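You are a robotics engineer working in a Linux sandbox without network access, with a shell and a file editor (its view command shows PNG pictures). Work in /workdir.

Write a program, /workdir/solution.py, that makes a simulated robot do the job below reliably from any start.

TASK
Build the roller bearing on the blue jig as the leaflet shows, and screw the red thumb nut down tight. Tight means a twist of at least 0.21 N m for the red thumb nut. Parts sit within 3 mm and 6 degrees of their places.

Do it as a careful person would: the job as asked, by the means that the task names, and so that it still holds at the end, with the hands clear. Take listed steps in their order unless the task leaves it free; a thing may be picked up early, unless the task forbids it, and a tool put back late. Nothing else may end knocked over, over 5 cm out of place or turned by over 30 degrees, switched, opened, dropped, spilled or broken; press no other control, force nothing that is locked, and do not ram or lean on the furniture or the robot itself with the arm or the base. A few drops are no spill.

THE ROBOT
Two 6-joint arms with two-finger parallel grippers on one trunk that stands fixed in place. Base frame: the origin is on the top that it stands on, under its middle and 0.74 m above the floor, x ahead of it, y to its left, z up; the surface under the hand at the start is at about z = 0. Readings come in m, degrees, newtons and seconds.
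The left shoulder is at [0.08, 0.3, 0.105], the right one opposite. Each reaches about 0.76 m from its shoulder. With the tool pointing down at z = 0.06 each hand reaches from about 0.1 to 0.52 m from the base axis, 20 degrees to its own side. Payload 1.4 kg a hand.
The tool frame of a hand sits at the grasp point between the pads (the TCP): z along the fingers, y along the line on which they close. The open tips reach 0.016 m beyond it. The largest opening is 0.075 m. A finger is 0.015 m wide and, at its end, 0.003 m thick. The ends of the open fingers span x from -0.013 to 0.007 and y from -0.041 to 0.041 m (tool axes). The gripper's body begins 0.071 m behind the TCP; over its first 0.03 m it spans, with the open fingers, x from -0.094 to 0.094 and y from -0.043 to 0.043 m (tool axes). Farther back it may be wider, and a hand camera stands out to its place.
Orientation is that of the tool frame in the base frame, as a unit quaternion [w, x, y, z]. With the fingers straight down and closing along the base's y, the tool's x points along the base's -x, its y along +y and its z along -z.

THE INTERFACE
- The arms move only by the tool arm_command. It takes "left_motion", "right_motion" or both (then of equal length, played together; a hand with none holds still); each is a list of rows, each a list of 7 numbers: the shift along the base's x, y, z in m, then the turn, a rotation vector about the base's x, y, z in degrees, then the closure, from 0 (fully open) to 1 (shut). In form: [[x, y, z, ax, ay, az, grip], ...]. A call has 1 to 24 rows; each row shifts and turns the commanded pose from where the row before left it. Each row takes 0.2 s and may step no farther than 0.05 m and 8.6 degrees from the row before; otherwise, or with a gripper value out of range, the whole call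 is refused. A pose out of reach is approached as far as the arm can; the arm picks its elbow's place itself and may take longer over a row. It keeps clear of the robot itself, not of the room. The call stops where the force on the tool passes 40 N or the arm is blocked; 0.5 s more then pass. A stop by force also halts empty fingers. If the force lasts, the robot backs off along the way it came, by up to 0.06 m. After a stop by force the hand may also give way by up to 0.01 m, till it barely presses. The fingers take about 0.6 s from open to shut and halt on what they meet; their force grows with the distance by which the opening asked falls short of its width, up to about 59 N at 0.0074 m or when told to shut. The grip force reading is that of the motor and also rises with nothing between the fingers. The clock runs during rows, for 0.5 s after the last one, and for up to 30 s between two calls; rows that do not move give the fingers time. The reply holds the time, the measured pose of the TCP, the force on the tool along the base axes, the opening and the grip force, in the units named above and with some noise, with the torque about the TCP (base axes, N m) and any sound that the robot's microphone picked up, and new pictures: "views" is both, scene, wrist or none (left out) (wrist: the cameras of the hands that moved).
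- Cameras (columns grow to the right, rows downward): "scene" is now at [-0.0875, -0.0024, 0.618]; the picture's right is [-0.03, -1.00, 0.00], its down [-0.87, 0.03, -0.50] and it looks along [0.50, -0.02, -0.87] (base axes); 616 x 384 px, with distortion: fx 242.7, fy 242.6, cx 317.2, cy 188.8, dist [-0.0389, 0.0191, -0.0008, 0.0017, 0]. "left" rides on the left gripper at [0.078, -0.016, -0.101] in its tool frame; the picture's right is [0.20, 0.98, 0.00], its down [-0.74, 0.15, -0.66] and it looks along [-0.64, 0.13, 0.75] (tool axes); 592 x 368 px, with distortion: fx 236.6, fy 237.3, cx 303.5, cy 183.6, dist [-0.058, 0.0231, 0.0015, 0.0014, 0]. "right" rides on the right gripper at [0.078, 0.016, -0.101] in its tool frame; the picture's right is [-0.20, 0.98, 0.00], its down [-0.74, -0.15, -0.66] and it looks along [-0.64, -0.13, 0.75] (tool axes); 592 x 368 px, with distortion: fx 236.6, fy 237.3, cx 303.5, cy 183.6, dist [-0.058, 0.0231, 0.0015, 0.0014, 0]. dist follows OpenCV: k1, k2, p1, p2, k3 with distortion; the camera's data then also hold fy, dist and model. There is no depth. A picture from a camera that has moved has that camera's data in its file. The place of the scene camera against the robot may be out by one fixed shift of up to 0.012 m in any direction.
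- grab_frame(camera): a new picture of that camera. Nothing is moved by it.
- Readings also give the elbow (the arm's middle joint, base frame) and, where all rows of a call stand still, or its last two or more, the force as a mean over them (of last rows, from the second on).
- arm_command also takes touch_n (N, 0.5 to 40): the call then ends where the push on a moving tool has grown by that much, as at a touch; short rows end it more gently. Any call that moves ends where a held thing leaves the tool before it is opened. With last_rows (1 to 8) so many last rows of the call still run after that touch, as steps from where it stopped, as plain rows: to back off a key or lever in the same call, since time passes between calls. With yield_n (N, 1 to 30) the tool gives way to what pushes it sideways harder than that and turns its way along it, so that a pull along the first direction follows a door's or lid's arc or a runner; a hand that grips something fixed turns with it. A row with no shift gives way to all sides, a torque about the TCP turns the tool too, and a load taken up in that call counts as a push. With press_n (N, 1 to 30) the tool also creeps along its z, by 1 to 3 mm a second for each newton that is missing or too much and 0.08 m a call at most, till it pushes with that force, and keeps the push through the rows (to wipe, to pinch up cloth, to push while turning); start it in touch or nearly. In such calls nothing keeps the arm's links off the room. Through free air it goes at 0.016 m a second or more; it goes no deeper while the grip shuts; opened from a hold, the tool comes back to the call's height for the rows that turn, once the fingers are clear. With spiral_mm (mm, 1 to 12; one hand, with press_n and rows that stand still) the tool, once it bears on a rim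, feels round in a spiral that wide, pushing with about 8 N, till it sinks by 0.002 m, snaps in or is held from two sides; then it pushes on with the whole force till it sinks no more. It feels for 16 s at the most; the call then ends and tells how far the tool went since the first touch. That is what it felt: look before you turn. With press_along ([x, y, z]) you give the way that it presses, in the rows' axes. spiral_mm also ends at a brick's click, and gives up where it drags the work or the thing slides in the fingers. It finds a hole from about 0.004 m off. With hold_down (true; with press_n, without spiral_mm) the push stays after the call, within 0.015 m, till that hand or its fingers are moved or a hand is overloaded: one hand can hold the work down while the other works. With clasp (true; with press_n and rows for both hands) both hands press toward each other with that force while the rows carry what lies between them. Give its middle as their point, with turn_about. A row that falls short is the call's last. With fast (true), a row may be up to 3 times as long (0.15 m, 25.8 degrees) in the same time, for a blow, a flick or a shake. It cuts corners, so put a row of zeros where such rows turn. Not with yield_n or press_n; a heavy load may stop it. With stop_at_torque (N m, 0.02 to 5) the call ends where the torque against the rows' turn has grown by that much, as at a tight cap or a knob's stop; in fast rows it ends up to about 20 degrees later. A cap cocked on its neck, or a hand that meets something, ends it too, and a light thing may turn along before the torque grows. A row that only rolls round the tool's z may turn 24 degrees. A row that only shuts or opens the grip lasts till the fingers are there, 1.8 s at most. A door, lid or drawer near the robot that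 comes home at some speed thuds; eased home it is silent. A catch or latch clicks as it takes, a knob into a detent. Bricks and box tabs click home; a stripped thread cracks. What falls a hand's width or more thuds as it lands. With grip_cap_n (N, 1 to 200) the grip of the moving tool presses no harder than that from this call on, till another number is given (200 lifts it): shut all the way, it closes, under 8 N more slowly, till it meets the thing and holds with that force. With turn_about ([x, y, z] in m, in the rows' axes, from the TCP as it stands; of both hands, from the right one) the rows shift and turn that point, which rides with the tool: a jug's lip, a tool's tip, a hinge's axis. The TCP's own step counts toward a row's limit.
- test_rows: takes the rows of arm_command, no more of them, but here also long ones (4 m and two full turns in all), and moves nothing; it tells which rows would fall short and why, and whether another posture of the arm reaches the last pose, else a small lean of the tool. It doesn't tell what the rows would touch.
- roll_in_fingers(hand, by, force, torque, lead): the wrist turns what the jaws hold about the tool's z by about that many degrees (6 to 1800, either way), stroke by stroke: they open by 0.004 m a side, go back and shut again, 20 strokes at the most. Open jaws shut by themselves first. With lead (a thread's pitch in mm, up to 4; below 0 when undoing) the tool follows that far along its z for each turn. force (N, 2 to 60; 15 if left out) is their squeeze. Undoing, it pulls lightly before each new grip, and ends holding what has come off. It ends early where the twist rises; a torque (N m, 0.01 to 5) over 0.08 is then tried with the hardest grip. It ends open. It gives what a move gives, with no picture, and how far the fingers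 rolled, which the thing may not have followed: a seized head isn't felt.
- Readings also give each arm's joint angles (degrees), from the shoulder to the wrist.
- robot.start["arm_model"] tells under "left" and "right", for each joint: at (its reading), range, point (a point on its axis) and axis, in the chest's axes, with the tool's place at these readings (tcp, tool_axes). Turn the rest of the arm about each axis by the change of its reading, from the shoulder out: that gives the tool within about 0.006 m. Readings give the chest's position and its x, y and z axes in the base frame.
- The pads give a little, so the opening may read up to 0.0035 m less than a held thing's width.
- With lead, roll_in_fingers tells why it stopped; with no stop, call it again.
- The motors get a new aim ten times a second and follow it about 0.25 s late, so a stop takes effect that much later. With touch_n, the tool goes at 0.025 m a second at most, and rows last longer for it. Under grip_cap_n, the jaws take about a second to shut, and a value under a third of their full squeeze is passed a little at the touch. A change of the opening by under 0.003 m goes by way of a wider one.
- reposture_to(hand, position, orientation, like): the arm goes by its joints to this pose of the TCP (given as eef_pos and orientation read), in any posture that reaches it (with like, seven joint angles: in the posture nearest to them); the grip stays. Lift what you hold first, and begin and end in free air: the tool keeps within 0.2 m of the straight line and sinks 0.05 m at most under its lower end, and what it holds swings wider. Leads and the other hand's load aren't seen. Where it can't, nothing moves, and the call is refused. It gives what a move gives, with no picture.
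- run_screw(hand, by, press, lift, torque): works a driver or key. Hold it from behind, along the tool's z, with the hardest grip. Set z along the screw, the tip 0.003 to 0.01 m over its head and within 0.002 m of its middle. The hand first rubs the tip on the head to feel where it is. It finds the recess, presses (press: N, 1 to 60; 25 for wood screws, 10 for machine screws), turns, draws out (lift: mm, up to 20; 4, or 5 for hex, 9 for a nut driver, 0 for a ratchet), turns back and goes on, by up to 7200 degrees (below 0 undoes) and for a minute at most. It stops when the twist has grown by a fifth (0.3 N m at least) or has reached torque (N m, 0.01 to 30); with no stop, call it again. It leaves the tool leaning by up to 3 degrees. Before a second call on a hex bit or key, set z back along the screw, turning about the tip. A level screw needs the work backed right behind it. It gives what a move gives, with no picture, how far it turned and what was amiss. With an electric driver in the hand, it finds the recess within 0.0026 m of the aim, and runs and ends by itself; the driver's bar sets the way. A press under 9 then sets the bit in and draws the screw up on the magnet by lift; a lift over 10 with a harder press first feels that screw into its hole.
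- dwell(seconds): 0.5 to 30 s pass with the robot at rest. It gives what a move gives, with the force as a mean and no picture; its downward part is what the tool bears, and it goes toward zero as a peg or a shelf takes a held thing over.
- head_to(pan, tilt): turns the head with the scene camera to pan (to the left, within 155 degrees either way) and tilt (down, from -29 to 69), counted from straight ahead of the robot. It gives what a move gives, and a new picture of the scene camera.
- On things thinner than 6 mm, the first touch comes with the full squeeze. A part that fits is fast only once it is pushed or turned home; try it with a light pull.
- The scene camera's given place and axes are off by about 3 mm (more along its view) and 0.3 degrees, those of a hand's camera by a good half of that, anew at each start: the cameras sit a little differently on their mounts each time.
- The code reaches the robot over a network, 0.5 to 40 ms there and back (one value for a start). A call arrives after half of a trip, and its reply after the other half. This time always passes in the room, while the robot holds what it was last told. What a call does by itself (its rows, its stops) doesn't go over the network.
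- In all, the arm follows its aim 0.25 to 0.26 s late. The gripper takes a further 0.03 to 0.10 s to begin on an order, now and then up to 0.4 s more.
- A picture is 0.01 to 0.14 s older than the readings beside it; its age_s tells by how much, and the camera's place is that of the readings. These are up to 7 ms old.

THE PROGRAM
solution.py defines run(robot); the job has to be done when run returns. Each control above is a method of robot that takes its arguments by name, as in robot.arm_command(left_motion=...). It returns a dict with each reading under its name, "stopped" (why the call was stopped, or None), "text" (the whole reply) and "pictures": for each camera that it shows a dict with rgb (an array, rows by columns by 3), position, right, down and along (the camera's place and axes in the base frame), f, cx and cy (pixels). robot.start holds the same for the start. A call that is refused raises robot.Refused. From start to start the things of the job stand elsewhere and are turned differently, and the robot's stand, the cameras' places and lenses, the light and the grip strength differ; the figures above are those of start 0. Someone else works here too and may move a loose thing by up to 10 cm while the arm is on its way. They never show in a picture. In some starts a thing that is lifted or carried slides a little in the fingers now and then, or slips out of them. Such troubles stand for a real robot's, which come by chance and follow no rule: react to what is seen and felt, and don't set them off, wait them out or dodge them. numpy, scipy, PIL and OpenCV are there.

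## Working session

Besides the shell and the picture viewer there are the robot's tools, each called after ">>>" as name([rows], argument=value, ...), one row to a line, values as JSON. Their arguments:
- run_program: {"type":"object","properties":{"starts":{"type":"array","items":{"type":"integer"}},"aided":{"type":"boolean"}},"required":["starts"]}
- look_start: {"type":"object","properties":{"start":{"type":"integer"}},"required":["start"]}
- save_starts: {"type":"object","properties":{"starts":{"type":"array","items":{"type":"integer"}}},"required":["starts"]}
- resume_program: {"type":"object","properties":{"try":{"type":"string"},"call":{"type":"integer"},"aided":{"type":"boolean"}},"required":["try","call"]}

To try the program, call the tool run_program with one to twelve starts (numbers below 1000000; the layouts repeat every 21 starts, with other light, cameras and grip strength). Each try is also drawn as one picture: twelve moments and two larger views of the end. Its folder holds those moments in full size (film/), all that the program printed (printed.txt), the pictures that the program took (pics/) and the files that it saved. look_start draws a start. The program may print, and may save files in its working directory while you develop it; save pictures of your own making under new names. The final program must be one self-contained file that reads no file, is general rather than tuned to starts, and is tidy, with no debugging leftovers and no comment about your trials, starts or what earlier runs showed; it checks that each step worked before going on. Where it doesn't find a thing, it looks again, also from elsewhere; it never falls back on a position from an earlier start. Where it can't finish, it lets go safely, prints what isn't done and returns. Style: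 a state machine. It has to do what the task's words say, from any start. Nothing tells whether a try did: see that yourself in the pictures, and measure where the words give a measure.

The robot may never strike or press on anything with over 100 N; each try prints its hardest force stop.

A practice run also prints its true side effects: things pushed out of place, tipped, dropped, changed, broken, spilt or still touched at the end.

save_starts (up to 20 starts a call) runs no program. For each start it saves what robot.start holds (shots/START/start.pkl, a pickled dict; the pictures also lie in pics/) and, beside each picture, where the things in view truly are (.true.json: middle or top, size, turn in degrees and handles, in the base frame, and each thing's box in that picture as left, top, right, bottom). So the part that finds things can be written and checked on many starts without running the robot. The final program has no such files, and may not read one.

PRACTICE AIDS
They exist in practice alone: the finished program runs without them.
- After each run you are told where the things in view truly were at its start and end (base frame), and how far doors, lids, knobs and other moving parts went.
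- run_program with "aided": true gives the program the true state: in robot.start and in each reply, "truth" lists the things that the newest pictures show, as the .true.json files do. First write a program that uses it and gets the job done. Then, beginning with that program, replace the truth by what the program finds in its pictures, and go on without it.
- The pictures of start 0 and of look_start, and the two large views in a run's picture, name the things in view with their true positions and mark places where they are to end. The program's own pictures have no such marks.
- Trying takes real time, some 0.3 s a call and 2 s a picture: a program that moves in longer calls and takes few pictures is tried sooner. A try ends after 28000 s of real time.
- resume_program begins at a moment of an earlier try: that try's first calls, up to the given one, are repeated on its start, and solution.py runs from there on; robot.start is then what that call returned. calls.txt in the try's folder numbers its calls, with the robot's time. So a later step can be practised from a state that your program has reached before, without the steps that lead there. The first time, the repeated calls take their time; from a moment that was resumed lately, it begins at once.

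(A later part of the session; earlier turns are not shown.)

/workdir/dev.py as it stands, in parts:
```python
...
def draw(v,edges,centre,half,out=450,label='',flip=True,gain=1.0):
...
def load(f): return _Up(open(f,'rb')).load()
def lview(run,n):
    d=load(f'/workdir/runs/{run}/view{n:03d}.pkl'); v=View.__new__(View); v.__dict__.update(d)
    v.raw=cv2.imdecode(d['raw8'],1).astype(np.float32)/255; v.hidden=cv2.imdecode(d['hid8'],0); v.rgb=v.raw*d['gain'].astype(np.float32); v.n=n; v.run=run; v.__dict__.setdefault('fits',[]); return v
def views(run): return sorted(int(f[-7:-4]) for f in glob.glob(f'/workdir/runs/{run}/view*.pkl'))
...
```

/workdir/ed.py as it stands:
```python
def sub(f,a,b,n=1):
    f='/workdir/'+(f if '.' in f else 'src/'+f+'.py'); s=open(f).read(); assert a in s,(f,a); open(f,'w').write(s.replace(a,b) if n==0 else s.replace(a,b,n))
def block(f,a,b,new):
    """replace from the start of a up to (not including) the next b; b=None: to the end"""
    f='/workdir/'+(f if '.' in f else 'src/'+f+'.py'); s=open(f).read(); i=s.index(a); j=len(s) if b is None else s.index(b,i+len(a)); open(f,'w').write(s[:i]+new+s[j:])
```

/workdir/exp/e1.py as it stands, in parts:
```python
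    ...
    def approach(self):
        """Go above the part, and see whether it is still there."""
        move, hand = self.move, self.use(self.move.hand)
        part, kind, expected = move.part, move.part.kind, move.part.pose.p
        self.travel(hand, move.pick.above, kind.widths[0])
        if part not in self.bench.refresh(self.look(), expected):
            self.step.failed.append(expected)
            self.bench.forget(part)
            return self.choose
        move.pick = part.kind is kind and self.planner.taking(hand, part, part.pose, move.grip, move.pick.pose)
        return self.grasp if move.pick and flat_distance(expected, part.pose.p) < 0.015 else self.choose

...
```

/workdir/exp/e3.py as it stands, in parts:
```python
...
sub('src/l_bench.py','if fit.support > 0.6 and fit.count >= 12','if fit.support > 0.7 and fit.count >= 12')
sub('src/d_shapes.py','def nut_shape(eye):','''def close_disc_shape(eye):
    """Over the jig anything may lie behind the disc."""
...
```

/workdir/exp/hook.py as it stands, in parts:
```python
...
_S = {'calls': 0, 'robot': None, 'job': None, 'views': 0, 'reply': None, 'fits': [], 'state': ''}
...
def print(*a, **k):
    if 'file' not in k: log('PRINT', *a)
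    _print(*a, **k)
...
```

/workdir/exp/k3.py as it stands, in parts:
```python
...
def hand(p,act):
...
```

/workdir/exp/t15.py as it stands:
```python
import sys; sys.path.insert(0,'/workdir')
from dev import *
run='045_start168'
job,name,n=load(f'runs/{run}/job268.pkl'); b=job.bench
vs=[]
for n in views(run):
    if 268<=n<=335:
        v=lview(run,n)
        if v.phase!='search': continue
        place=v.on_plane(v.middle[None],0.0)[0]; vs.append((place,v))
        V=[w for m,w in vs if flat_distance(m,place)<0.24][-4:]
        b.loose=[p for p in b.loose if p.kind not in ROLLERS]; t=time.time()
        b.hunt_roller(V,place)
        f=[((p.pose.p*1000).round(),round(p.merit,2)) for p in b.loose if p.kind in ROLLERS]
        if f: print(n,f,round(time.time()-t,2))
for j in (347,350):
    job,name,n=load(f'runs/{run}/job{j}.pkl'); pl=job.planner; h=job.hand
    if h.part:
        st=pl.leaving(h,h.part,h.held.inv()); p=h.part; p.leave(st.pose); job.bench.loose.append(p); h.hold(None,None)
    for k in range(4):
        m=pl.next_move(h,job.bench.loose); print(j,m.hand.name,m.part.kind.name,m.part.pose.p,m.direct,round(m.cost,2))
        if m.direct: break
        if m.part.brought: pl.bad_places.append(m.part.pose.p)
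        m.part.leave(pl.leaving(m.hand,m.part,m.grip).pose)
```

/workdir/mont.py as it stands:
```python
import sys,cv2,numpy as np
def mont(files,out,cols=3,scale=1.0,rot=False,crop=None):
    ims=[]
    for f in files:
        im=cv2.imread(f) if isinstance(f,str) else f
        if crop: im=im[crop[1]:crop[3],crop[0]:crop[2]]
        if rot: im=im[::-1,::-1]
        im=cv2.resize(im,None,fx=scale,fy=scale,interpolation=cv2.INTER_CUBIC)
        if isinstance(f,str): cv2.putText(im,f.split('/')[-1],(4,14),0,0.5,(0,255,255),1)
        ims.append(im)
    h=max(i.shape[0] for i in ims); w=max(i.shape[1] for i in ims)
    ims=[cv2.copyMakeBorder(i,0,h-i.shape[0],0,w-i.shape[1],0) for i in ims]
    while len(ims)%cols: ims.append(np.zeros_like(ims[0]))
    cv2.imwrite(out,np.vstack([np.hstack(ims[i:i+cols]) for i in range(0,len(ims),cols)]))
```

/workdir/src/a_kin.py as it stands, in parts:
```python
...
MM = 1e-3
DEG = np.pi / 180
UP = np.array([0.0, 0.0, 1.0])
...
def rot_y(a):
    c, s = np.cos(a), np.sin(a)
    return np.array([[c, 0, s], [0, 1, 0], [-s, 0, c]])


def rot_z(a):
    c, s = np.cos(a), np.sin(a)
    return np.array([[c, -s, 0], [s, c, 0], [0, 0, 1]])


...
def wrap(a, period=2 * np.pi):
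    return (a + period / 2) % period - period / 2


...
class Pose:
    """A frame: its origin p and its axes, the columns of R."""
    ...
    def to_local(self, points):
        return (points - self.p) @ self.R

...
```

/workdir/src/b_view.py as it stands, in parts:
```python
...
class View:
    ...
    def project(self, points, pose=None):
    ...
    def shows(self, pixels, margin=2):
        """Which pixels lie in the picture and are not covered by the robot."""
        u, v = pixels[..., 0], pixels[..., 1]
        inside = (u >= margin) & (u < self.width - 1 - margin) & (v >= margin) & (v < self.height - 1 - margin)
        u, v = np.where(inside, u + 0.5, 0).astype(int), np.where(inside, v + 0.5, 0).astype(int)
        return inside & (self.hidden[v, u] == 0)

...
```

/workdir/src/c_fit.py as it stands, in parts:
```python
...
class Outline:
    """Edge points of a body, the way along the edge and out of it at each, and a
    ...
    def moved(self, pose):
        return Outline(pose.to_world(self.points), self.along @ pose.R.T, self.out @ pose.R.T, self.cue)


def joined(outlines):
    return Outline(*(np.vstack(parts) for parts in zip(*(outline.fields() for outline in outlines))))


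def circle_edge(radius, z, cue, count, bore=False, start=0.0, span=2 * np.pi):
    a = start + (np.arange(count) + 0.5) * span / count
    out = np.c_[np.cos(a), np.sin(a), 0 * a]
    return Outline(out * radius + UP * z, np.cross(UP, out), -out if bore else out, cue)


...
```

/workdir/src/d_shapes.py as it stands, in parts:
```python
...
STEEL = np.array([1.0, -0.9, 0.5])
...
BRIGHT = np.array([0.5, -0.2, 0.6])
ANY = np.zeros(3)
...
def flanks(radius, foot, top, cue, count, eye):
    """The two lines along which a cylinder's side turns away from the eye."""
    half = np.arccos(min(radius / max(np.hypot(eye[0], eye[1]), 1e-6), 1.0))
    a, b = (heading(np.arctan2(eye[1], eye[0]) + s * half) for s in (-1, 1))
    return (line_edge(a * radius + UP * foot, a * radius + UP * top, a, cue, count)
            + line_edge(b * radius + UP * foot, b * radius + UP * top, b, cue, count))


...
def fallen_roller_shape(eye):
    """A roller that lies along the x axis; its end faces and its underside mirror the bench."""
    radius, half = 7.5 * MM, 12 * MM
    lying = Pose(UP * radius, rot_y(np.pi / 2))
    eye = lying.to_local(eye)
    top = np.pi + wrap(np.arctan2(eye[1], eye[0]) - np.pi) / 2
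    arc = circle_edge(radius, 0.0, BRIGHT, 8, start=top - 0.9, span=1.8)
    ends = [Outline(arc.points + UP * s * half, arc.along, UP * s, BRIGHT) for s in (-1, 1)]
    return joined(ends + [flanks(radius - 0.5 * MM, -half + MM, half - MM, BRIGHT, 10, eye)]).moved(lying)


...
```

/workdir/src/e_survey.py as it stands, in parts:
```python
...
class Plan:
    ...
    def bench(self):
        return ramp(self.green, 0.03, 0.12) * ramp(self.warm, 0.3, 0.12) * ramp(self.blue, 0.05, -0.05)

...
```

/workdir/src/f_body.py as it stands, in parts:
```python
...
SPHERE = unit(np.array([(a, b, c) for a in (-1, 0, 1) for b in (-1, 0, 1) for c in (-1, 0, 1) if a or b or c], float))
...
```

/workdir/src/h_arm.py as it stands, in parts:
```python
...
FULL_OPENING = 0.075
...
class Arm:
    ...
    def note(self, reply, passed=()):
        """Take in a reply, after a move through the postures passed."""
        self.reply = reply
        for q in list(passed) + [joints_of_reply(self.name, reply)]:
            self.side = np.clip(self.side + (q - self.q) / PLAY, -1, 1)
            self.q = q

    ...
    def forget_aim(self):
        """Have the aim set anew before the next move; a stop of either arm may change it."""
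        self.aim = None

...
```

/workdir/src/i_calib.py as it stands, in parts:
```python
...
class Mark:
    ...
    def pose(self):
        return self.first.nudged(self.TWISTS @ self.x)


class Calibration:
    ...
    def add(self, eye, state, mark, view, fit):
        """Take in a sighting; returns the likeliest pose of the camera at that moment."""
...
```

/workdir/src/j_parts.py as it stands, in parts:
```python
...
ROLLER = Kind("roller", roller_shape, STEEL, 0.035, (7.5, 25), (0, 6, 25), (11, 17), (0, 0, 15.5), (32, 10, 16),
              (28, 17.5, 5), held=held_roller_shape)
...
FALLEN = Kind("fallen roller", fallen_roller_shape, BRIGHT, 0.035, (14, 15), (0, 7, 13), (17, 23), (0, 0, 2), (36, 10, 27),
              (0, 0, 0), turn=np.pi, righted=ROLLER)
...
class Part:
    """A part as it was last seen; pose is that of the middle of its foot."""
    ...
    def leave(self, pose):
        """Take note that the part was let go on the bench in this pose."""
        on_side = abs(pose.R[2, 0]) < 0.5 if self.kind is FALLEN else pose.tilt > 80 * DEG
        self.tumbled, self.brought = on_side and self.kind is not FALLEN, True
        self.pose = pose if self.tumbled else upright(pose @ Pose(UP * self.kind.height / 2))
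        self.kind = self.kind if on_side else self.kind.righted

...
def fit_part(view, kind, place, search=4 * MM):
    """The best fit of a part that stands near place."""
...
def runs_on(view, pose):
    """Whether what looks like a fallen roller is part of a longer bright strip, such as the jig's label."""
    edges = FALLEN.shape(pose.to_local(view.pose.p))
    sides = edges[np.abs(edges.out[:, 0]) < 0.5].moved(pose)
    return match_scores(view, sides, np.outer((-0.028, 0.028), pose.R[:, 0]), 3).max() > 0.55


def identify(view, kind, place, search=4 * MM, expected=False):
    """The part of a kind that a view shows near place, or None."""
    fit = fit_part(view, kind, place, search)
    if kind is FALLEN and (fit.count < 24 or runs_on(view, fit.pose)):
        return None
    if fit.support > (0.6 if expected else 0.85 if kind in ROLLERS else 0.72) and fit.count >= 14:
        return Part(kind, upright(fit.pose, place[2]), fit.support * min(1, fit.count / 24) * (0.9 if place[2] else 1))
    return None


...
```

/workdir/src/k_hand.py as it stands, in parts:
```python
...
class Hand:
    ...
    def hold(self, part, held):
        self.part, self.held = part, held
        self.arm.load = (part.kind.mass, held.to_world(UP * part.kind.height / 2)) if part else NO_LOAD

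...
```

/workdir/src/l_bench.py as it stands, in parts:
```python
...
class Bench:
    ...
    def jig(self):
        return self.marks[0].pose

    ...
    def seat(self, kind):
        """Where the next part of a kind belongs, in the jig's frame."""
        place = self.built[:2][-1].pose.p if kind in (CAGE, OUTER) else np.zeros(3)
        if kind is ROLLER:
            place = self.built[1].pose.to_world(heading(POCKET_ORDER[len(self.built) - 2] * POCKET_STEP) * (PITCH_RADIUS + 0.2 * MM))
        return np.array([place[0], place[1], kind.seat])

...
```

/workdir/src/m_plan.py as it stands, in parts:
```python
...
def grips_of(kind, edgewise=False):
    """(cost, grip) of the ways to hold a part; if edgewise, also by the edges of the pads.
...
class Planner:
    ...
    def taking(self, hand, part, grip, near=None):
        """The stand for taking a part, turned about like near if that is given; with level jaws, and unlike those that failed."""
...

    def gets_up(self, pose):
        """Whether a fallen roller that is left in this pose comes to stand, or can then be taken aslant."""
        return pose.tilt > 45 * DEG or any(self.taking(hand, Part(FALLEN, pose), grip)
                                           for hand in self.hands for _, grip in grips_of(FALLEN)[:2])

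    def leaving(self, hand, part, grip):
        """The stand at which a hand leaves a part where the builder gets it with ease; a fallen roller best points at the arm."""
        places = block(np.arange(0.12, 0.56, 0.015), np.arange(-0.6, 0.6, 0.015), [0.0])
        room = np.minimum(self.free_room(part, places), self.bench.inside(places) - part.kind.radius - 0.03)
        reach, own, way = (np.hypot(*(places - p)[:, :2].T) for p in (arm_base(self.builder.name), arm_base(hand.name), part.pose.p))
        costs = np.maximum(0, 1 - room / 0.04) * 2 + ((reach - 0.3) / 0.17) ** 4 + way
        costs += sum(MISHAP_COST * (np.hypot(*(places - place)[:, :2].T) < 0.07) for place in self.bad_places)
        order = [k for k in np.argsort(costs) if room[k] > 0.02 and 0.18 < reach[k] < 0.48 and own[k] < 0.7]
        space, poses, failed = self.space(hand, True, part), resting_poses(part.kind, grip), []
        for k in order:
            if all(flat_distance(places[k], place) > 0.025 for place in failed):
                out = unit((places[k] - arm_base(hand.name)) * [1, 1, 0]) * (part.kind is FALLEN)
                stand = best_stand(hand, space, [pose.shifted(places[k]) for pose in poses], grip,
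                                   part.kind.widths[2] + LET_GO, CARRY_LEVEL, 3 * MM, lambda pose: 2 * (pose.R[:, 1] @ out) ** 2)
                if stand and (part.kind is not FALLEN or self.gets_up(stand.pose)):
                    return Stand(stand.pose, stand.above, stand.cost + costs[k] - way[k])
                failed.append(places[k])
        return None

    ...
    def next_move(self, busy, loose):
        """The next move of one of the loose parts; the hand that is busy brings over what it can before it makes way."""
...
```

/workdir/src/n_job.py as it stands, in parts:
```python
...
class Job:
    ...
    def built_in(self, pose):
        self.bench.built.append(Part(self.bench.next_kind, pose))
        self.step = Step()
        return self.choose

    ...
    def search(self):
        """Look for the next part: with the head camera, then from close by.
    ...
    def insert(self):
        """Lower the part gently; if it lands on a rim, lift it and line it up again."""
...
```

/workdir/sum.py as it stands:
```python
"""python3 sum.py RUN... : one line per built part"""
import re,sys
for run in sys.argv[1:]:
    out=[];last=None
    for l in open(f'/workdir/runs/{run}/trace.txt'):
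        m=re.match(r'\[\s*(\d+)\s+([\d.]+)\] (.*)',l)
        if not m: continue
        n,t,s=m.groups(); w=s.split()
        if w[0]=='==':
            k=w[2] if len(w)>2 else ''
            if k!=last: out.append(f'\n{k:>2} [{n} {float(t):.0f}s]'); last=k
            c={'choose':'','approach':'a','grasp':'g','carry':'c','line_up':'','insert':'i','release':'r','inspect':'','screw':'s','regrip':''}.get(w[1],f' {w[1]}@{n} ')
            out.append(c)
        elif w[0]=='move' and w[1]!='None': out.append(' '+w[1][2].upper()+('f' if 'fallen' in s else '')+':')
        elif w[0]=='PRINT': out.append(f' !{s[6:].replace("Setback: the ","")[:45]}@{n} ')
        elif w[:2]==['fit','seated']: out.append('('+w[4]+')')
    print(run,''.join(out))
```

```bash
cd /workdir && ls runs/046_start168 | wc -l; ls runs/046_start168 | tr '\n' ' ' | cut -c1-600; echo; ls runs/045_start168 | wc -l; du -sh runs; awk -F'[][]' '$2+0>=263 && $2+0<=326' runs/046_start168/trace.txt | grep "move (\|== approach\|== set_d\|== grasp\|PRINT\|held " | cut -c1-190; awk -F'[][]' '$2+0>=300 && $2+0<=304' runs/046_start168/trace.txt | grep -v "fit sight\|miss" | cut -c1-150
```

```text
107
calls.txt film.png follow.pkl printed.txt solution.py trace.txt view270.pkl view271.pkl view272.pkl view273.pkl view274.pkl view275.pkl view276.pkl view277.pkl view278.pkl view279.pkl view280.pkl view281.pkl view282.pkl view283.pkl view284.pkl view285.pkl view286.pkl view287.pkl view288.pkl view289.pkl view290.pkl view291.pkl view295.pkl view300.pkl view301.pkl view304.pkl view310.pkl view312.pkl view313.pkl view318.pkl view322.pkl view326.pkl view330.pkl view331.pkl view332.pkl view333.pkl view334.pkl view335.pkl view339.pkl view340.pkl view341.pkl view342.pkl view343.pkl view344.pkl view345.

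249
17G	runs
[268  554.9]    move ('left', 'roller', array([476.05, 485.16,   0.  ]), 'pitch 10', 'cost 1.18', 'q', array([ 23.68,  47.42, -43.21,  78.16,  -1.44,   6.65]), 'direct', False) cpu 0.8
[268  554.9] == approach 13
[272  570.2]    move ('left', 'roller', array([401.7 , 641.47,   0.  ]), 'pitch 0', 'cost 0.45', 'q', array([ 39.88,  47.3 , -41.81,  85.23,   0.47, 112.98]), 'direct', True) cpu 0.2
[272  570.2] == approach 13
[288  635.3]    move ('left', 'roller', array([201.65,  94.38,   0.  ]), 'pitch 0', 'cost 1.22', 'q', array([-63.37,  -1.39,  24.42,  68.27,  -0.98,  69.74]), 'direct', True) cpu 0.3
[288  635.3] == approach 13
[290  644.5]    move ('left', 'fallen roller', array([301.66,  20.6 ,  12.  ]), 'pitch 0', 'cost 4.15', 'q', array([-46.34,  32.71, -18.34,  77.22,  -0.9 , -16.87]), 'direct', False) cpu 0.7
[290  644.5] == approach 13
[291  648.6]    move ('right', 'fallen roller', array([301.08,  20.77,  12.  ]), 'pitch -0', 'cost 4.68', 'q', array([ 45.14,  34.09, -19.6 ,  77.23,   5.01,  70.45]), 'direct', False) cpu 1
[291  648.6] == approach 13
[295  662.6] == grasp 13
[300  670.6]       fit measure_held fallen_roller_shape sup 0.69 n 11 d [ 0.14 -0.06  0.11] [-0.12  0.06 -1.45]
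[300  670.6]       held True [ 0.95  0.13 18.34] [  5.59  -0.23 -57.02] vs plan [ 1.82  0.04 -0.36]
[300  670.6] == set_down 13
[303  678.9]    move ('right', 'fallen roller', array([133.66,  15.18,   0.  ]), 'pitch 0', 'cost 3.01', 'q', array([74.95, 21.96, -0.41, 68.22,  0.38, 13.33]), 'direct', False) cpu 0.5
[303  678.9] == approach 13
[308  694.4]    move ('left', 'roller', array([463.8 , 505.74,   0.  ]), 'pitch 10', 'cost 1.36', 'q', array([ 27.45,  48.27, -44.75,  79.12,   3.17, -19.11]), 'direct', False) cpu 0.9
[308  694.4] == approach 13
[313  711.8]    move ('right', 'fallen roller', array([131.4 ,  15.36,   0.  ]), 'pitch 0', 'cost 3.01', 'q', array([75.17, 21.94, -0.36, 68.21,  0.35, 14.76]), 'direct', False) cpu 0.6
[313  711.8] == approach 13
[322  740.3]    move ('right', 'fallen roller', array([133.62,  15.48,   0.  ]), 'pitch 0', 'cost 3.01', 'q', array([75.18, 22.22, -0.75, 68.33,  0.33, 11.84]), 'direct', False) cpu 0.6
[322  740.3] == approach 13
[300  670.6]     arm_command right 1 p [301.1  21.2  31.5] w 23.9 F [-0.7, 0.2, 0.0] T 0.0 2.3s
[300  670.6]       look bias [ 0.24 -0.39 -0.02] [-0.13 -0.05 -0.04]
[300  670.6]       fit measure_held fallen_roller_shape sup 0.69 n 11 d [ 0.14 -0.06  0.11] [-0.12  0.06 -1.45]
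[300  670.6]       held True [ 0.95  0.13 18.34] [  5.59  -0.23 -57.02] vs plan [ 1.82  0.04 -0.36]
[300  670.6] == set_down 13
[301  674.1]     arm_command right 14 p [134.   15.4  74.2] w 23.9 F [0.9, 1.0, -0.4] T 0.02 5.3s
[301  674.1]       look bias [ 0.05 -0.35 -0.06] [-0.09 -0.06  0.05]
[302  676.9]     arm_command right 9 p [133.5  16.3  20.2] w 23.9 F [0.4, 0.0, 1.7] T 0.0 3.2s
[303  678.9]     arm_command right 7 p [133.6  16.9  74.5] w 35.9 F [-0.1, -0.3, -1.4] T -0.06 2.2s
[303  678.9] == choose 13
[303  678.9]    built [('inn', array([-0.26,  0.38]), 0.0), ('cag', array([-0.95,  0.68]), 0.3)] jig [272.02  69.42   0.  ] 0.0
[303  678.9]    move ('right', 'fallen roller', array([133.66,  15.18,   0.  ]), 'pitch 0', 'cost 3.01', 'q', array([74.95, 21.96, -0.41, 68.22,  0.38
[303  678.9] == approach 13
[304  682.9]     arm_command right 14 p [134.7  17.5  74.3] w 35.9 F [-0.6, -0.8, -0.5] T -0.04 4.1s
[304  682.9]       look bias [-0.13 -1.73  1.51] [-0.07  0.14 -0.39]
[304  682.9] == choose 13
[304  682.9]    built [('inn', array([-0.26,  0.38]), 0.0), ('cag', array([-0.95,  0.68]), 0.3)] jig [272.    69.41   0.  ] 0.0
[304  682.9]    move None cpu 0.2
[304  682.9] == search 13
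[304  682.9] == survey 13
```

```bash
cd /workdir && cat exp/hook.py; cat build.py
```

```text
# ======================= development hook (not part of the final program) =======================
import io, os, pickle, sys, time, traceback
np.set_printoptions(precision=2, suppress=True, linewidth=200)
_G = globals()
_LOG = open('trace.txt', 'w')
_S = {'calls': 0, 'robot': None, 'job': None, 'views': 0, 'reply': None, 'fits': [], 'state': ''}
def log(*a):
    r = _S['reply']; print(f"[{_S['calls']:3d} {r['time_s'] if r else 0:6.1f}]", *a, file=_LOG, flush=True)
class _Pk(pickle.Pickler):
    def persistent_id(self, o):
        if o is _S['robot']: return 'robot'
        if isinstance(o, (type, type(log), Kind)):
            for k, v in _G.items():
                if v is o and getattr(o, '__module__', __name__) == __name__: return k
        if isinstance(o, dict) and 'pictures' in o and o is not _S['reply']: return ('small', {k: v for k, v in o.items() if k not in ('pictures', 'truth', 'text')})
class _Up(pickle.Unpickler):
    def persistent_load(self, k): return _S['robot'] if k == 'robot' else k[1] if isinstance(k, tuple) else _G[k]
class _Robot:
    def __init__(self, r): self._r = r; self.start = r.start; self.Refused = r.Refused
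    def __getattr__(self, name):
        f = getattr(self._r, name)
        def call(*a, **k):
            t = time.time(); r = f(*a, **k); _S['calls'] += 1
            if 'time_s' in r: _S['reply'] = r
            h = k.get('hand') or ('left' if 'left_motion' in k else 'right' if 'right_motion' in k else None)
            if h and h + '_eef_pos' in r:
                log('   ', name, h, len(k.get(h + '_motion', [])), 'p', np.array(r[h + '_eef_pos']) * 1e3, 'w %.1f' % (r[h + '_gripper_width'] * 1e3), 'F', r[h + '_ft_force'], 'T', r[h + '_ft_torque'][2],
                    *(['STOP', r['stopped']] if r.get('stopped') else []), *[(x, r[x]) for x in r if 'sound' in x or 'heard' in x], '%.1fs' % (time.time() - t))
            else: log('   ', name, k)
            return r
        return call
def _wrap(cls, name, after=None, before=None):
    f = getattr(cls, name) if cls else _G[name]
    def g(*a, **k):
        b = before(*a, **k) if before else None
        r = f(*a, **k)
        if after: after(r, b, *a, **k)
        return r
    g.__name__ = name
    setattr(cls, name, g) if cls else _G.__setitem__(name, g)
def _fit(r, b, view, shape, pose, *a, **k):
    who = sys._getframe(2).f_code.co_name
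    if who == 'check_mount' and _S['calls'] or who == 'fit_tumbled' and len(a[-1]): return
    if who in ('fit_part', 'find_slab', 'find_leaflet') and not (who == 'fit_part' and sys._getframe(3).f_code.co_name == 'refresh' and _S['job'].move and flat_distance(pose.p, _S['job'].move.part.pose.p) < 0.005): return
    d = pose.twist_to(r.pose); nm = getattr(shape, '__name__', 'filled_cage')
    if r.count or who != 'sight': log('      fit', who, nm, 'sup %.2f n %d' % (r.support, r.count), 'd', d[:3] * 1e3, d[3:] / DEG)
    view.__dict__.setdefault('fits', []).append((who, nm, pose, r.pose, view.pose, r.support))
def _flush():
    for n, view, extra in _S['fits']:
        with open(f'view{n:03d}.pkl', 'wb') as f:
            d = {k: v for k, v in view.__dict__.items() if k not in ('raw', 'rgb', 'hidden')}
            d['raw8'] = cv2.imencode('.png', (view.raw * 255).round().astype(np.uint8))[1]; d['hid8'] = cv2.imencode('.png', view.hidden)[1]
            d['gain'] = view.rgb.sum((0, 1)) / view.raw.sum((0, 1)); d.update(extra); _Pk(f).dump(d)
    _S['fits'] = []
def _look(view, b, job, *a, **k):
    h = job.hand; n = _S['calls']; _flush()
    _S['fits'].append((n, view, dict(hand=h.name, state=h.arm.state, tool=h.tool, held=h.held, kind=h.part and h.part.kind, jig=job.bench.jig, opening=h.arm.opening, phase=_S['state'],
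                                     built=[(p.kind, p.pose) for p in job.bench.built], truth=_S['reply'].get('truth'))))
    m = h.eye.tool(*h.arm.state).twist_to(h.tool); log('      look bias', m[:3] * 1e3, m[3:] / DEG)
def _swung(r, b, hand, point, goal):
    log('      swung', r[[1, 3, 4]] / DEG, 'part-goal', (point - goal) * 1e3, *(['tilt', hand.part_pose.R[:2, 2] / DEG] if hand.part else []), 'q', hand.arm.q / DEG)
def _follow(r, b, arm, legs, *a, **k):
    with open('follow.pkl', 'ab') as f: pickle.dump((_S['state'], arm.name, r, arm.q, arm.load, arm.learnt, k.get('settle', a[1] if len(a) > 1 else 1), legs[-1][1], arm.aim_for(*r) - r[0]), f)
    log('      miss', (arm.links - legs[-1][0]) / DEG, 'mm', (forward(arm.name, arm.links).p - forward(arm.name, legs[-1][0]).p) * 1e3)
def _trim(r, b, arm, links, tol): log('      trim miss', ((arm.links - links) / DEG)[[1, 3, 4]])
def _move(m, b, *a):
    log('   move', m and (m.hand.name, m.part.kind.name, m.part.pose.p * 1e3, 'pitch %.0f' % (np.arcsin(m.grip.R[0, 2]) / DEG), 'cost %.2f' % m.cost, 'q', m.pick.above / DEG, 'direct', m.direct), 'cpu %.1f' % (time.process_time() - b))
def _hold(r, b, hand, view, standing=False):
    held = hand.held; log('      held', r, held.p * 1e3, held.R[:, 2] / DEG, 'vs plan', (held @ _S['job'].move.grip).p * 1e3)
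_NAME = {'inner ring': 'ribbed inner ring', 'cage': 'brass cage', 'outer ring': 'wide outer ring', 'angle ring': 'thin angle ring', 'clamp disc': 'clamp disc', 'thumb nut': 'red thumb nut'}
def _true(kind):
    t = _S['reply'].get('truth') or []
    return [((np.array(x['centre']) * 1e3).round(), x['tilt']) for x in (t['things'] if isinstance(t, dict) else t) if x['name'] == _NAME.get(kind.righted.name)]
def _known(r, b, bench, *a):
    k = bench.next_kind
    if k is not ROLLER: log('   KNOWN', [(p.kind.name, p.tumbled, (p.pose.to_world(UP * k.height / 2) * 1e3).round(), round(p.pose.tilt / DEG), round(p.merit, 2)) for p in bench.loose if p.kind.righted is k], 'true', _true(k))
_wrap(Bench, 'hunt', _known); _wrap(Bench, 'check_way_up', _known)
_wrap(None, 'fit_outline', _fit); _wrap(Job, 'look', _look); _wrap(Hand, 'swung', _swung); _wrap(Arm, 'follow', _follow); _wrap(Arm, 'trim', _trim)
_wrap(Planner, 'next_move', _move, lambda *a: time.process_time()); _wrap(Hand, 'measure_held', _hold)
def _state(name):
    f = getattr(Job, name)
    def g(self):
        _flush(); _S['state'] = name; b = self.bench
        log('==', name, len(b.built) if b else '', *([[(p.kind.name[:3], *(p.pose.p[:2] * 1e3).round().astype(int).tolist()) for p in b.loose]] if b and _S.get('last') == 'survey' else []))
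        if name == 'choose' and b.built: log('   built', [(p.kind.name[:3], p.pose.p[:2] * 1e3, round(p.pose.yaw / DEG, 1)) for p in b.built[:2]], 'jig', b.jig.p * 1e3, round(b.jig.yaw / DEG, 1))
        _S['last'] = name
        if name in SAVE:
            with open(f"job{_S['calls']:03d}.pkl", 'wb') as fh: _Pk(fh).dump((self, name, _S['calls']))
        if STOP and STOP(self, name) or not RESUME and _S['reply']['time_s'] > 2100: log('hook stop'); return None
        return f(self)
    g.__name__ = name; setattr(Job, name, g)
_src = open(__file__).read() if '__file__' in _G else ''
for _n in STATES: _state(_n)
_print = print
def print(*a, **k):
    if 'file' not in k: log('PRINT', *a)
    _print(*a, **k)
def run(robot):
    _S['robot'] = robot = _Robot(robot); _S['reply'] = robot.start
    try:
        if RESUME:
            job, name, _S['calls'] = _Up(open(RESUME, 'rb')).load()
            if 'PATCH' in _G: PATCH(job)
            name = RESUME_STATE or name
        else: job, name = Job(robot), 'begin'
        _S['job'] = job; job.run(getattr(job, name))
    except Exception:
        log(traceback.format_exc()); _print(traceback.format_exc()[-900:])
    _flush(); log('end'); _print('calls', _S['calls'], 'built', len(_S['job'].bench.built))
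"""python3 build.py [final] [resume=runs/x/jobN.pkl] [state=name] [stop=expr] [extra=file]"""
import sys,glob,re
o=dict(a.split('=',1) if '=' in a else (a,1) for a in sys.argv[1:])
s=''.join(open(f).read() for f in sorted(glob.glob('/workdir/src/*.py')))
if 'final' not in o:
    job=s[s.index("# ---- states"):]; states=[n for n in re.findall(r"    def (\w+)\(self\):",job) if re.search(r"self\.%s\b(?![(.])"%n,s[s.index("class Job"):]) or n=="begin"]; states=[n for n in states if n not in ('entry',)]
    if 'extra' in o: s+=open(o['extra']).read()
    s+=f"\nSTATES={states!r}\nSAVE=('choose','carry','line_up','insert','screw','recover','grasp','set_down','release')\nRESUME={('/workdir/'+o['resume']) if 'resume' in o else None!r}\nRESUME_STATE={o.get('state')!r}\nSTOP={'lambda job,name: '+o['stop'] if 'stop' in o else None}\n"+open('/workdir/exp/hook.py').read()
    print(states)
compile(s,'solution.py','exec'); open('/workdir/solution.py','w').write(s); print(len(s.splitlines()),'lines')
```

```bash
cd /workdir && df -h . | tail -1; for d in runs/0[0-2]*_* runs/03[0-8]_*; do rm -f $d/job*.pkl; done; du -sh runs; cat > exp/q30.py <<'E'
import sys; sys.path.insert(0,'/workdir')
from dev import *
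run='046_start168'; ims=[]
P=np.array((0.1336,0.0152,0))
for n in (304,313,318,322,326):
    v=lview(run,n); f=fit_part(v,FALLEN,P,10*MM)
    print(n,f.support,f.count,runs_on(v,f.pose),f.pose.p,f.pose.yaw/DEG)
    ims.append(draw(v,[FALLEN.shape(f.pose.to_local(v.pose.p)).moved(f.pose)],P,0.04,260,f'{n} {f.support:.2f} {f.count}'))
mont(ims,'v/a.png',5)
E
python3 exp/q30.py
```

```text
/dev/vda        252G   18G   64G  22% /
7.8G	runs
304 0.5833333333333334 21 False [0.1325 0.0154 0.    ] 60.98430455709462
313 0.8888888888888888 32 False [0.1314 0.0154 0.    ] 59.09035024343247
318 0.5833333333333334 21 False [0.1326 0.0148 0.    ] 61.21208757365717
322 0.8888888888888888 32 False [ 0.1336  0.0155 -0.    ] 61.930880805094844
326 0.5833333333333334 21 False [0.1326 0.0145 0.    ] 61.194807352647956
```

View /workdir/v/a.png

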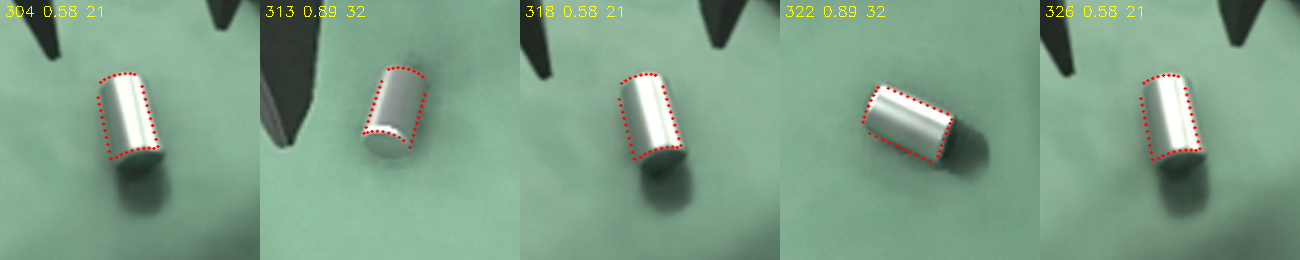

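```bash
cd /workdir && cat > exp/t16.py <<'E'
import sys,re; sys.path.insert(0,'/workdir')
import dev
from dev import *
data=[]
for f in sorted(glob.glob('runs/*/trace.txt')):
    run=f[5:-10]
    if run<'034': continue
    L=open(f).read().split('\n'); P=None; seen=set()
    for l in L:
        m=re.search(r"^\[ *(\d+).*move \('\w+', '([a-z ]+)', array\(\[([^\]]*)\]",l)
        if m: P=(int(m[1]),np.array(eval(m[3]))/1000) if m[2]=='fallen roller' else None
        if P and 'measure_held fallen' in l:
            key=tuple((P[1][:2]*50).round())
            if key not in seen:
                seen.add(key); n1=int(l[1:4])
                for n in views(run):
                    if P[0]<=n<n1: data.append((run,n,P[1]))
            P=None
data+=[('046_start168',n,np.array((0.1336,0.0152,0))) for n in (304,313,322)]+[('045_start168',n,np.array((0.301,0.02,0.012))) for n in (245,285,286,287,297,300,334)]
V=[(lview(r,n),P) for r,n,P in data]
V=[(v,P) for v,P in V if v.shows(v.project(P+SPHERE*0.015)).all() and v.pose.to_local(P)[2]>0.05]
pickle.dump([(v.run,v.n,P) for v,P in V],open('exp/fallen.pkl','wb'))
def mk(c1,c2,dr):
    def shape(eye):
        radius, half = 7.5 * MM, 12 * MM
        lying = Pose(UP * radius, rot_y(np.pi / 2)); eye = lying.to_local(eye)
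        top = np.pi + wrap(np.arctan2(eye[1], eye[0]) - np.pi) / 2
        arc = circle_edge(radius, 0.0, c1, 8, start=top - 0.9, span=1.8)
        ends = [Outline(arc.points + UP * s * half, arc.along, UP * s, c1) for s in (-1, 1)]
        return joined(ends + [flanks(radius - dr * MM, -half + MM, half - MM, c2, 10, eye)]).moved(lying)
    return shape
GREY=np.array([1.1,-1.5,0.6])
print(len(V))
for nm,sh in (('now',mk(BRIGHT,BRIGHT,0.5)),('steel',mk(BRIGHT,STEEL,0.5)),('steel1',mk(BRIGHT,STEEL,1)),('grey',mk(BRIGHT,GREY,0.5)),('grey1',mk(BRIGHT,GREY,1)),('br1',mk(BRIGHT,BRIGHT,1.2)),('any',mk(BRIGHT,ANY,0.5))):
    FALLEN.shape=sh
    print(nm,np.array([round(fit_part(v,FALLEN,P,10*MM).support*100) for v,P in V]))
E
python3 exp/t16.py
```

```text
23
now [ 92 100  97  94  89  92  78  86  81  94 100  97  89  83  58  89  89  69  81  94  89  78  57]
steel [ 94 100  97  94  92  89  75  86  81  89 100  97  89  83  58  92  83  64  72  97  78  72  54]
steel1 [81 86 86 94 89 89 94 89 78 97 81 78 86 81 67 97 92 67 69 75 83 81 61]
grey [81 92 69 64 78 81 78 67 64 67 72 89 67 69 61 89 69 61 64 97 64 58 43]
grey1 [83 83 67 69 72 83 81 69 67 69 72 92 67 67 64 92 67 64 72 72 67 58 39]
br1 [89 97 83 94 86 86 92 86 75 94 92 69 89 67 81 97 97 81 75 81 92 83 78]
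any [ 89 100 100  94  94  94  92  86  83  94 100  97  92  83  86  94  97  67  78  94  92  78  78]
```

```bash
cd /workdir && sed -i "s/^for nm,sh in .*/for nm,sh in (('.7',mk(BRIGHT,BRIGHT,0.7)),('.85',mk(BRIGHT,BRIGHT,0.85)),('1',mk(BRIGHT,BRIGHT,1.0))):/" exp/t16.py && python3 exp/t16.py; cat > exp/e76.py <<'E'
from ed import *
sub('n_job','''            self.step.failed.append(expected)
''','''            self.step.failed.append(expected)
            self.planner.mishaps.append(move)
''')
block('m_plan','    def gets_up','    def leaving','''    def gets_up(self, pose):
        """Whether a fallen roller that is left in this pose comes to stand, or can then be taken aslant with ease."""
        picks = (self.taking(hand, Part(FALLEN, pose), grip) for hand in self.hands for _, grip in grips_of(FALLEN)[:2])
        return pose.tilt > 45 * DEG or any(pick and pick.cost < 1.5 for pick in picks)

''')
E
python3 -c "exec(open('exp/e76.py').read())"; python3 exp/t15.py
```

```text
23
.7 [ 83  97  86  94  89  92  78  86  83  94 100  83  89  81  58  97  89  72  78  75  89  83  56]
.85 [ 86  89  81  94  94  89  81  86  83  97 100  72  89  81  61 100  94  81  75  75  92  83  67]
1 [ 86  86  83  94  94  89  83  86  83  97  97  72  86  81  72 100  94  78  78  75  92  86  75]Traceback (most recent call last):
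  File "/workdir/exp/t15.py", line 4, in <module>
    job,name,n=load(f'runs/{run}/job268.pkl'); b=job.bench
               ~~~~^^^^^^^^^^^^^^^^^^^^^^^^^^
  File "/workdir/dev.py", line 27, in load
    def load(f): return _Up(open(f,'rb')).load()
                            ~~~~^^^^^^^^
FileNotFoundError: [Errno 2] No such file or directory: 'runs/045_start168/job268.pkl'
```

```bash
cd /workdir && cat > exp/e77.py <<'E'
from ed import *
sub('d_shapes','[flanks(radius - 0.5 * MM, -half + MM','[flanks(radius - MM, -half + MM')
sub('j_parts','fit.count < 24 or','fit.count < 22 or')
sub('exp/hook.py',"        if o is _S['robot']: return 'robot'\n","        if o is _S['robot']: return 'robot'\n        if _S['job'] and o is _S['job'].step.views: return ('small', [])\n")
E
python3 -c "exec(open('exp/e77.py').read())"; cat > exp/t15.py <<'E'
import sys; sys.path.insert(0,'/workdir')
from dev import *
run='045_start168'
for P,yaw in (((0.301,0.02,0.012),-75),((0.134,0.015,0),61)):
    job,name,n=load(f'runs/{run}/job263.pkl'); pl=job.planner; h=job.hand
    job.bench.loose.append(Part(FALLEN,Pose(P,rot_z(yaw*DEG))))
    for k in range(4):
        t=time.time(); m=pl.next_move(h,job.bench.loose); print(m.hand.name,m.part.kind.name,m.part.pose.p,m.direct,round(m.cost,2),round(time.time()-t,1))
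        if m.direct: break
        if m.part.brought: pl.bad_places.append(m.part.pose.p)
        m.part.leave(pl.leaving(m.hand,m.part,m.grip).pose)
E
python3 exp/t15.py;  python3 build.py resume=runs/045_start168/job263.pkl stop="len(job.bench.built) > 13 or job.step.searches > 1" | tail -1
```

```text
2934 lines
Traceback (most recent call last):
  File "/workdir/exp/t15.py", line 5, in <module>
    job,name,n=load(f'runs/{run}/job263.pkl'); pl=job.planner; h=job.hand
               ~~~~^^^^^^^^^^^^^^^^^^^^^^^^^^
  File "/workdir/dev.py", line 27, in load
    def load(f): return _Up(open(f,'rb')).load()
                            ~~~~^^^^^^^^
FileNotFoundError: [Errno 2] No such file or directory: 'runs/045_start168/job263.pkl'
```

```bash
cd /workdir && find runs -name 'job*.pkl' | cut -d/ -f2 | uniq -c | tr '\n' ' '; ls -la runs/045_start168 | sed -n 1,12p
```

```text
     28 044_start152      27 044_start156      28 044_start157      45 040_start8      42 040_start134      37 040_start143      29 044_start150      28 045_start162      51 040_start141      49 040_start142      27 041_start6      24 045_start166      42 040_start145      48 039_start117      13 041_start9      48 039_start113      46 039_start133      13 041_start10      24 042_start6      42 045_start170      47 039_start136      74 040_start149      21 042_start10      13 041_start11      40 039_start8      43 040_start146      31 045_start167      28 044_start158      34 045_start165      29 045_start169      13 041_start5      34 045_start172      48 040_start144      40 044_start161      38 041_start1      43 039_start137      47 039_start131      25 042_start1      30 045_start168      31 044_start153      32 044_start160      22 043_start6      22 043_start2      27 041_start2      25 045_start181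      48 039_start135      19 041_start3      19 041_start7      28 044_start155      44 039_start139      27 044_start159      28 045_start164      49 039_start130      23 041_start12      32 045_start163      55 040_start140      33 041_start0      24 042_start3      27 045_start176      40 040_start147      47 039_start132      35 044_start151      32 039_start129      33 040_start148      29 044_start154      16 043_start3      24 041_start13      17 043_start10 total 119236
drwxr-xr-x   2 agent agent   12288 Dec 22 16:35 .
drwxr-xr-x 138 agent agent    4096 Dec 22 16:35 ..
-rw-r--r--   1 agent agent   13372 Jan  1  1970 calls.txt
-rw-r--r--   1 agent agent 1570871 Jan  1  1970 film.png
-rw-r--r--   1 agent agent  200201 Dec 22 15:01 follow.pkl
-rw-r--r--   1 agent agent 1363642 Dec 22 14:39 job015.pkl
-rw-r--r--   1 agent agent 1445502 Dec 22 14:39 job016.pkl
-rw-r--r--   1 agent agent 1484902 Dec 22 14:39 job018.pkl
-rw-r--r--   1 agent agent 1630656 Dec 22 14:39 job020.pkl
-rw-r--r--   1 agent agent 1057133 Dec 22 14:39 job023.pkl
-rw-r--r--   1 agent agent 1057212 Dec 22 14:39 job025.pkl
```

```bash
cd /workdir && ls runs/045_start168 | grep job | tr '\n' ' '; rm -f runs/039*/job*.pkl runs/04[0-3]*/job*.pkl; rm -f runs/0[0-2]*/view*.pkl runs/03[0-3]*/view*.pkl; du -sh runs
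```

```text
job015.pkl job016.pkl job018.pkl job020.pkl job023.pkl job025.pkl job026.pkl job027.pkl job030.pkl job032.pkl job037.pkl job038.pkl job039.pkl job040.pkl job044.pkl job045.pkl job052.pkl job053.pkl job054.pkl job055.pkl job057.pkl job059.pkl job067.pkl job068.pkl job069.pkl job080.pkl job081.pkl job085.pkl job099.pkl job100.pkl 4.3G	runs
```

```bash
cd /workdir && cat > exp/x_168.py <<'E'

def PATCH(job):
    for hand in job.hands:
        hand.arm.note(job.robot.start); hand.arm.forget_aim(); hand.hold(None, None); hand.arm.grip = float(np.clip(1 - hand.arm.opening / FULL_OPENING, 0, 1))
    while len(job.bench.built) < 13:
        job.built_in(Pose(job.bench.seat(ROLLER)))
    job.bench.losses[ROLLER] = job.bench.jig.p
E
sed -i "s/job263.pkl'); pl=job.planner; h=job.hand/job085.pkl'); pl=job.planner; h=job.hand; job.bench.loose=[p for p in job.bench.loose if p.kind is not ROLLER]\n    while len(job.bench.built) < 13: job.built_in(Pose(job.bench.seat(ROLLER)))/" exp/t15.py; python3 exp/t15.py; python3 build.py resume=runs/045_start168/job085.pkl state=search extra=exp/x_168.py stop="len(job.bench.built) > 13 or job.step.searches > 1" | tail -1
```

```text
right fallen roller [0.301 0.02  0.012] False 2.15 0.5
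left roller [0.135 0.015 0.   ] True 0.01 0.2
right fallen roller [0.134 0.015 0.   ] False 3.01 0.6
left fallen roller [0.135 0.015 0.   ] False 0.83 0.4
left roller [ 0.12 -0.06  0.  ] True 0.01 0.2
2941 lines
```

>>> resume_program(try="045_start168", call=263)

```text
start 168: the program ran to its end; ended at 704 s after 62 calls; force stops 0; side effects: none; picture: runs/047_start168/film.png
truly, at the start (base frame, m): bearing roller middle [0.371, 0.034, 0.013], turned -11.0 degrees; bearing roller middle [0.405, -0.027, 0.013], turned 166.0 degrees; bearing roller middle [0.161, -0.002, 0.013], turned 150.0 degrees; bearing roller middle [0.151, -0.265, 0.013], turned 159.0 degrees; bearing roller middle [0.386, -0.158, 0.013], turned 7.0 degrees; bearing roller middle [0.286, 0.178, 0.013], turned -119.0 degrees; bearing roller middle [0.143, -0.141, 0.013], turned 156.0 degrees; bearing roller middle [0.356, -0.216, 0.013], turned -36.0 degrees; bearing roller middle [0.521, -0.222, 0.013], turned 149.0 degrees; bearing roller middle [0.12, -0.034, 0.013], turned 118.0 degrees; bearing roller middle [0.264, -0.31, 0.013], turned -114.0 degrees; bearing roller middle [0.119, 0.108, 0.013], turned -142.0 degrees; ribbed inner ring middle [0.157, 0.18, 0.016], turned 170.0 degrees; brass cage middle [0.299, 0.31, 0.013], turned 5.0 degrees; wide outer ring middle [0.414, 0.465, 0.018], turned -38.0 degrees; clamp disc middle [0.41, 0.102, 0.005], turned -79.0 degrees
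truly, at the end (base frame, m): bearing roller middle [0.269, 0.034, 0.03], turned -36.0 degrees; bearing roller middle [0.25, 0.103, 0.03], turned -97.0 degrees; bearing roller middle [0.269, 0.106, 0.03], turned -75.0 degrees; bearing roller middle [0.238, 0.089, 0.03], turned -52.0 degrees; bearing roller middle [0.301, 0.052, 0.03], turned 82.0 degrees; bearing roller middle [0.232, 0.07, 0.03], turned 109.0 degrees; bearing roller middle [0.238, 0.052, 0.03], turned 173.0 degrees; bearing roller middle [0.288, 0.038, 0.03], turned -75.0 degrees; bearing roller middle [0.251, 0.039, 0.03], turned -62.0 degrees; bearing roller middle [0.301, 0.089, 0.03], turned -151.0 degrees; bearing roller middle [0.287, 0.102, 0.03], turned -174.0 degrees; bearing roller middle [0.306, 0.07, 0.03], turned -81.0 degrees; ribbed inner ring middle [0.27, 0.07, 0.028], turned 154.0 degrees; brass cage middle [0.269, 0.07, 0.025], turned -60.0 degrees; wide outer ring middle [0.414, 0.465, 0.018], turned -38.0 degrees; thin angle ring middle [0.192, 0.403, 0.007], turned 116.0 degrees
calls 147 built 14
```

```bash
cd /workdir && python3 sum.py 047_start168 | cut -c1-400; cp -r src bak/src_n; python3 build.py | tail -1
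```

```text
047_start168 
13 [85 542s] search@85  survey@85  search@91  search@94  search@95  search@96  search@97  Lf:ag set_down@101  Lf:ag set_down@107  Rf:ag set_down@124  R:agcir
14 [147 704s]
2934 lines
```

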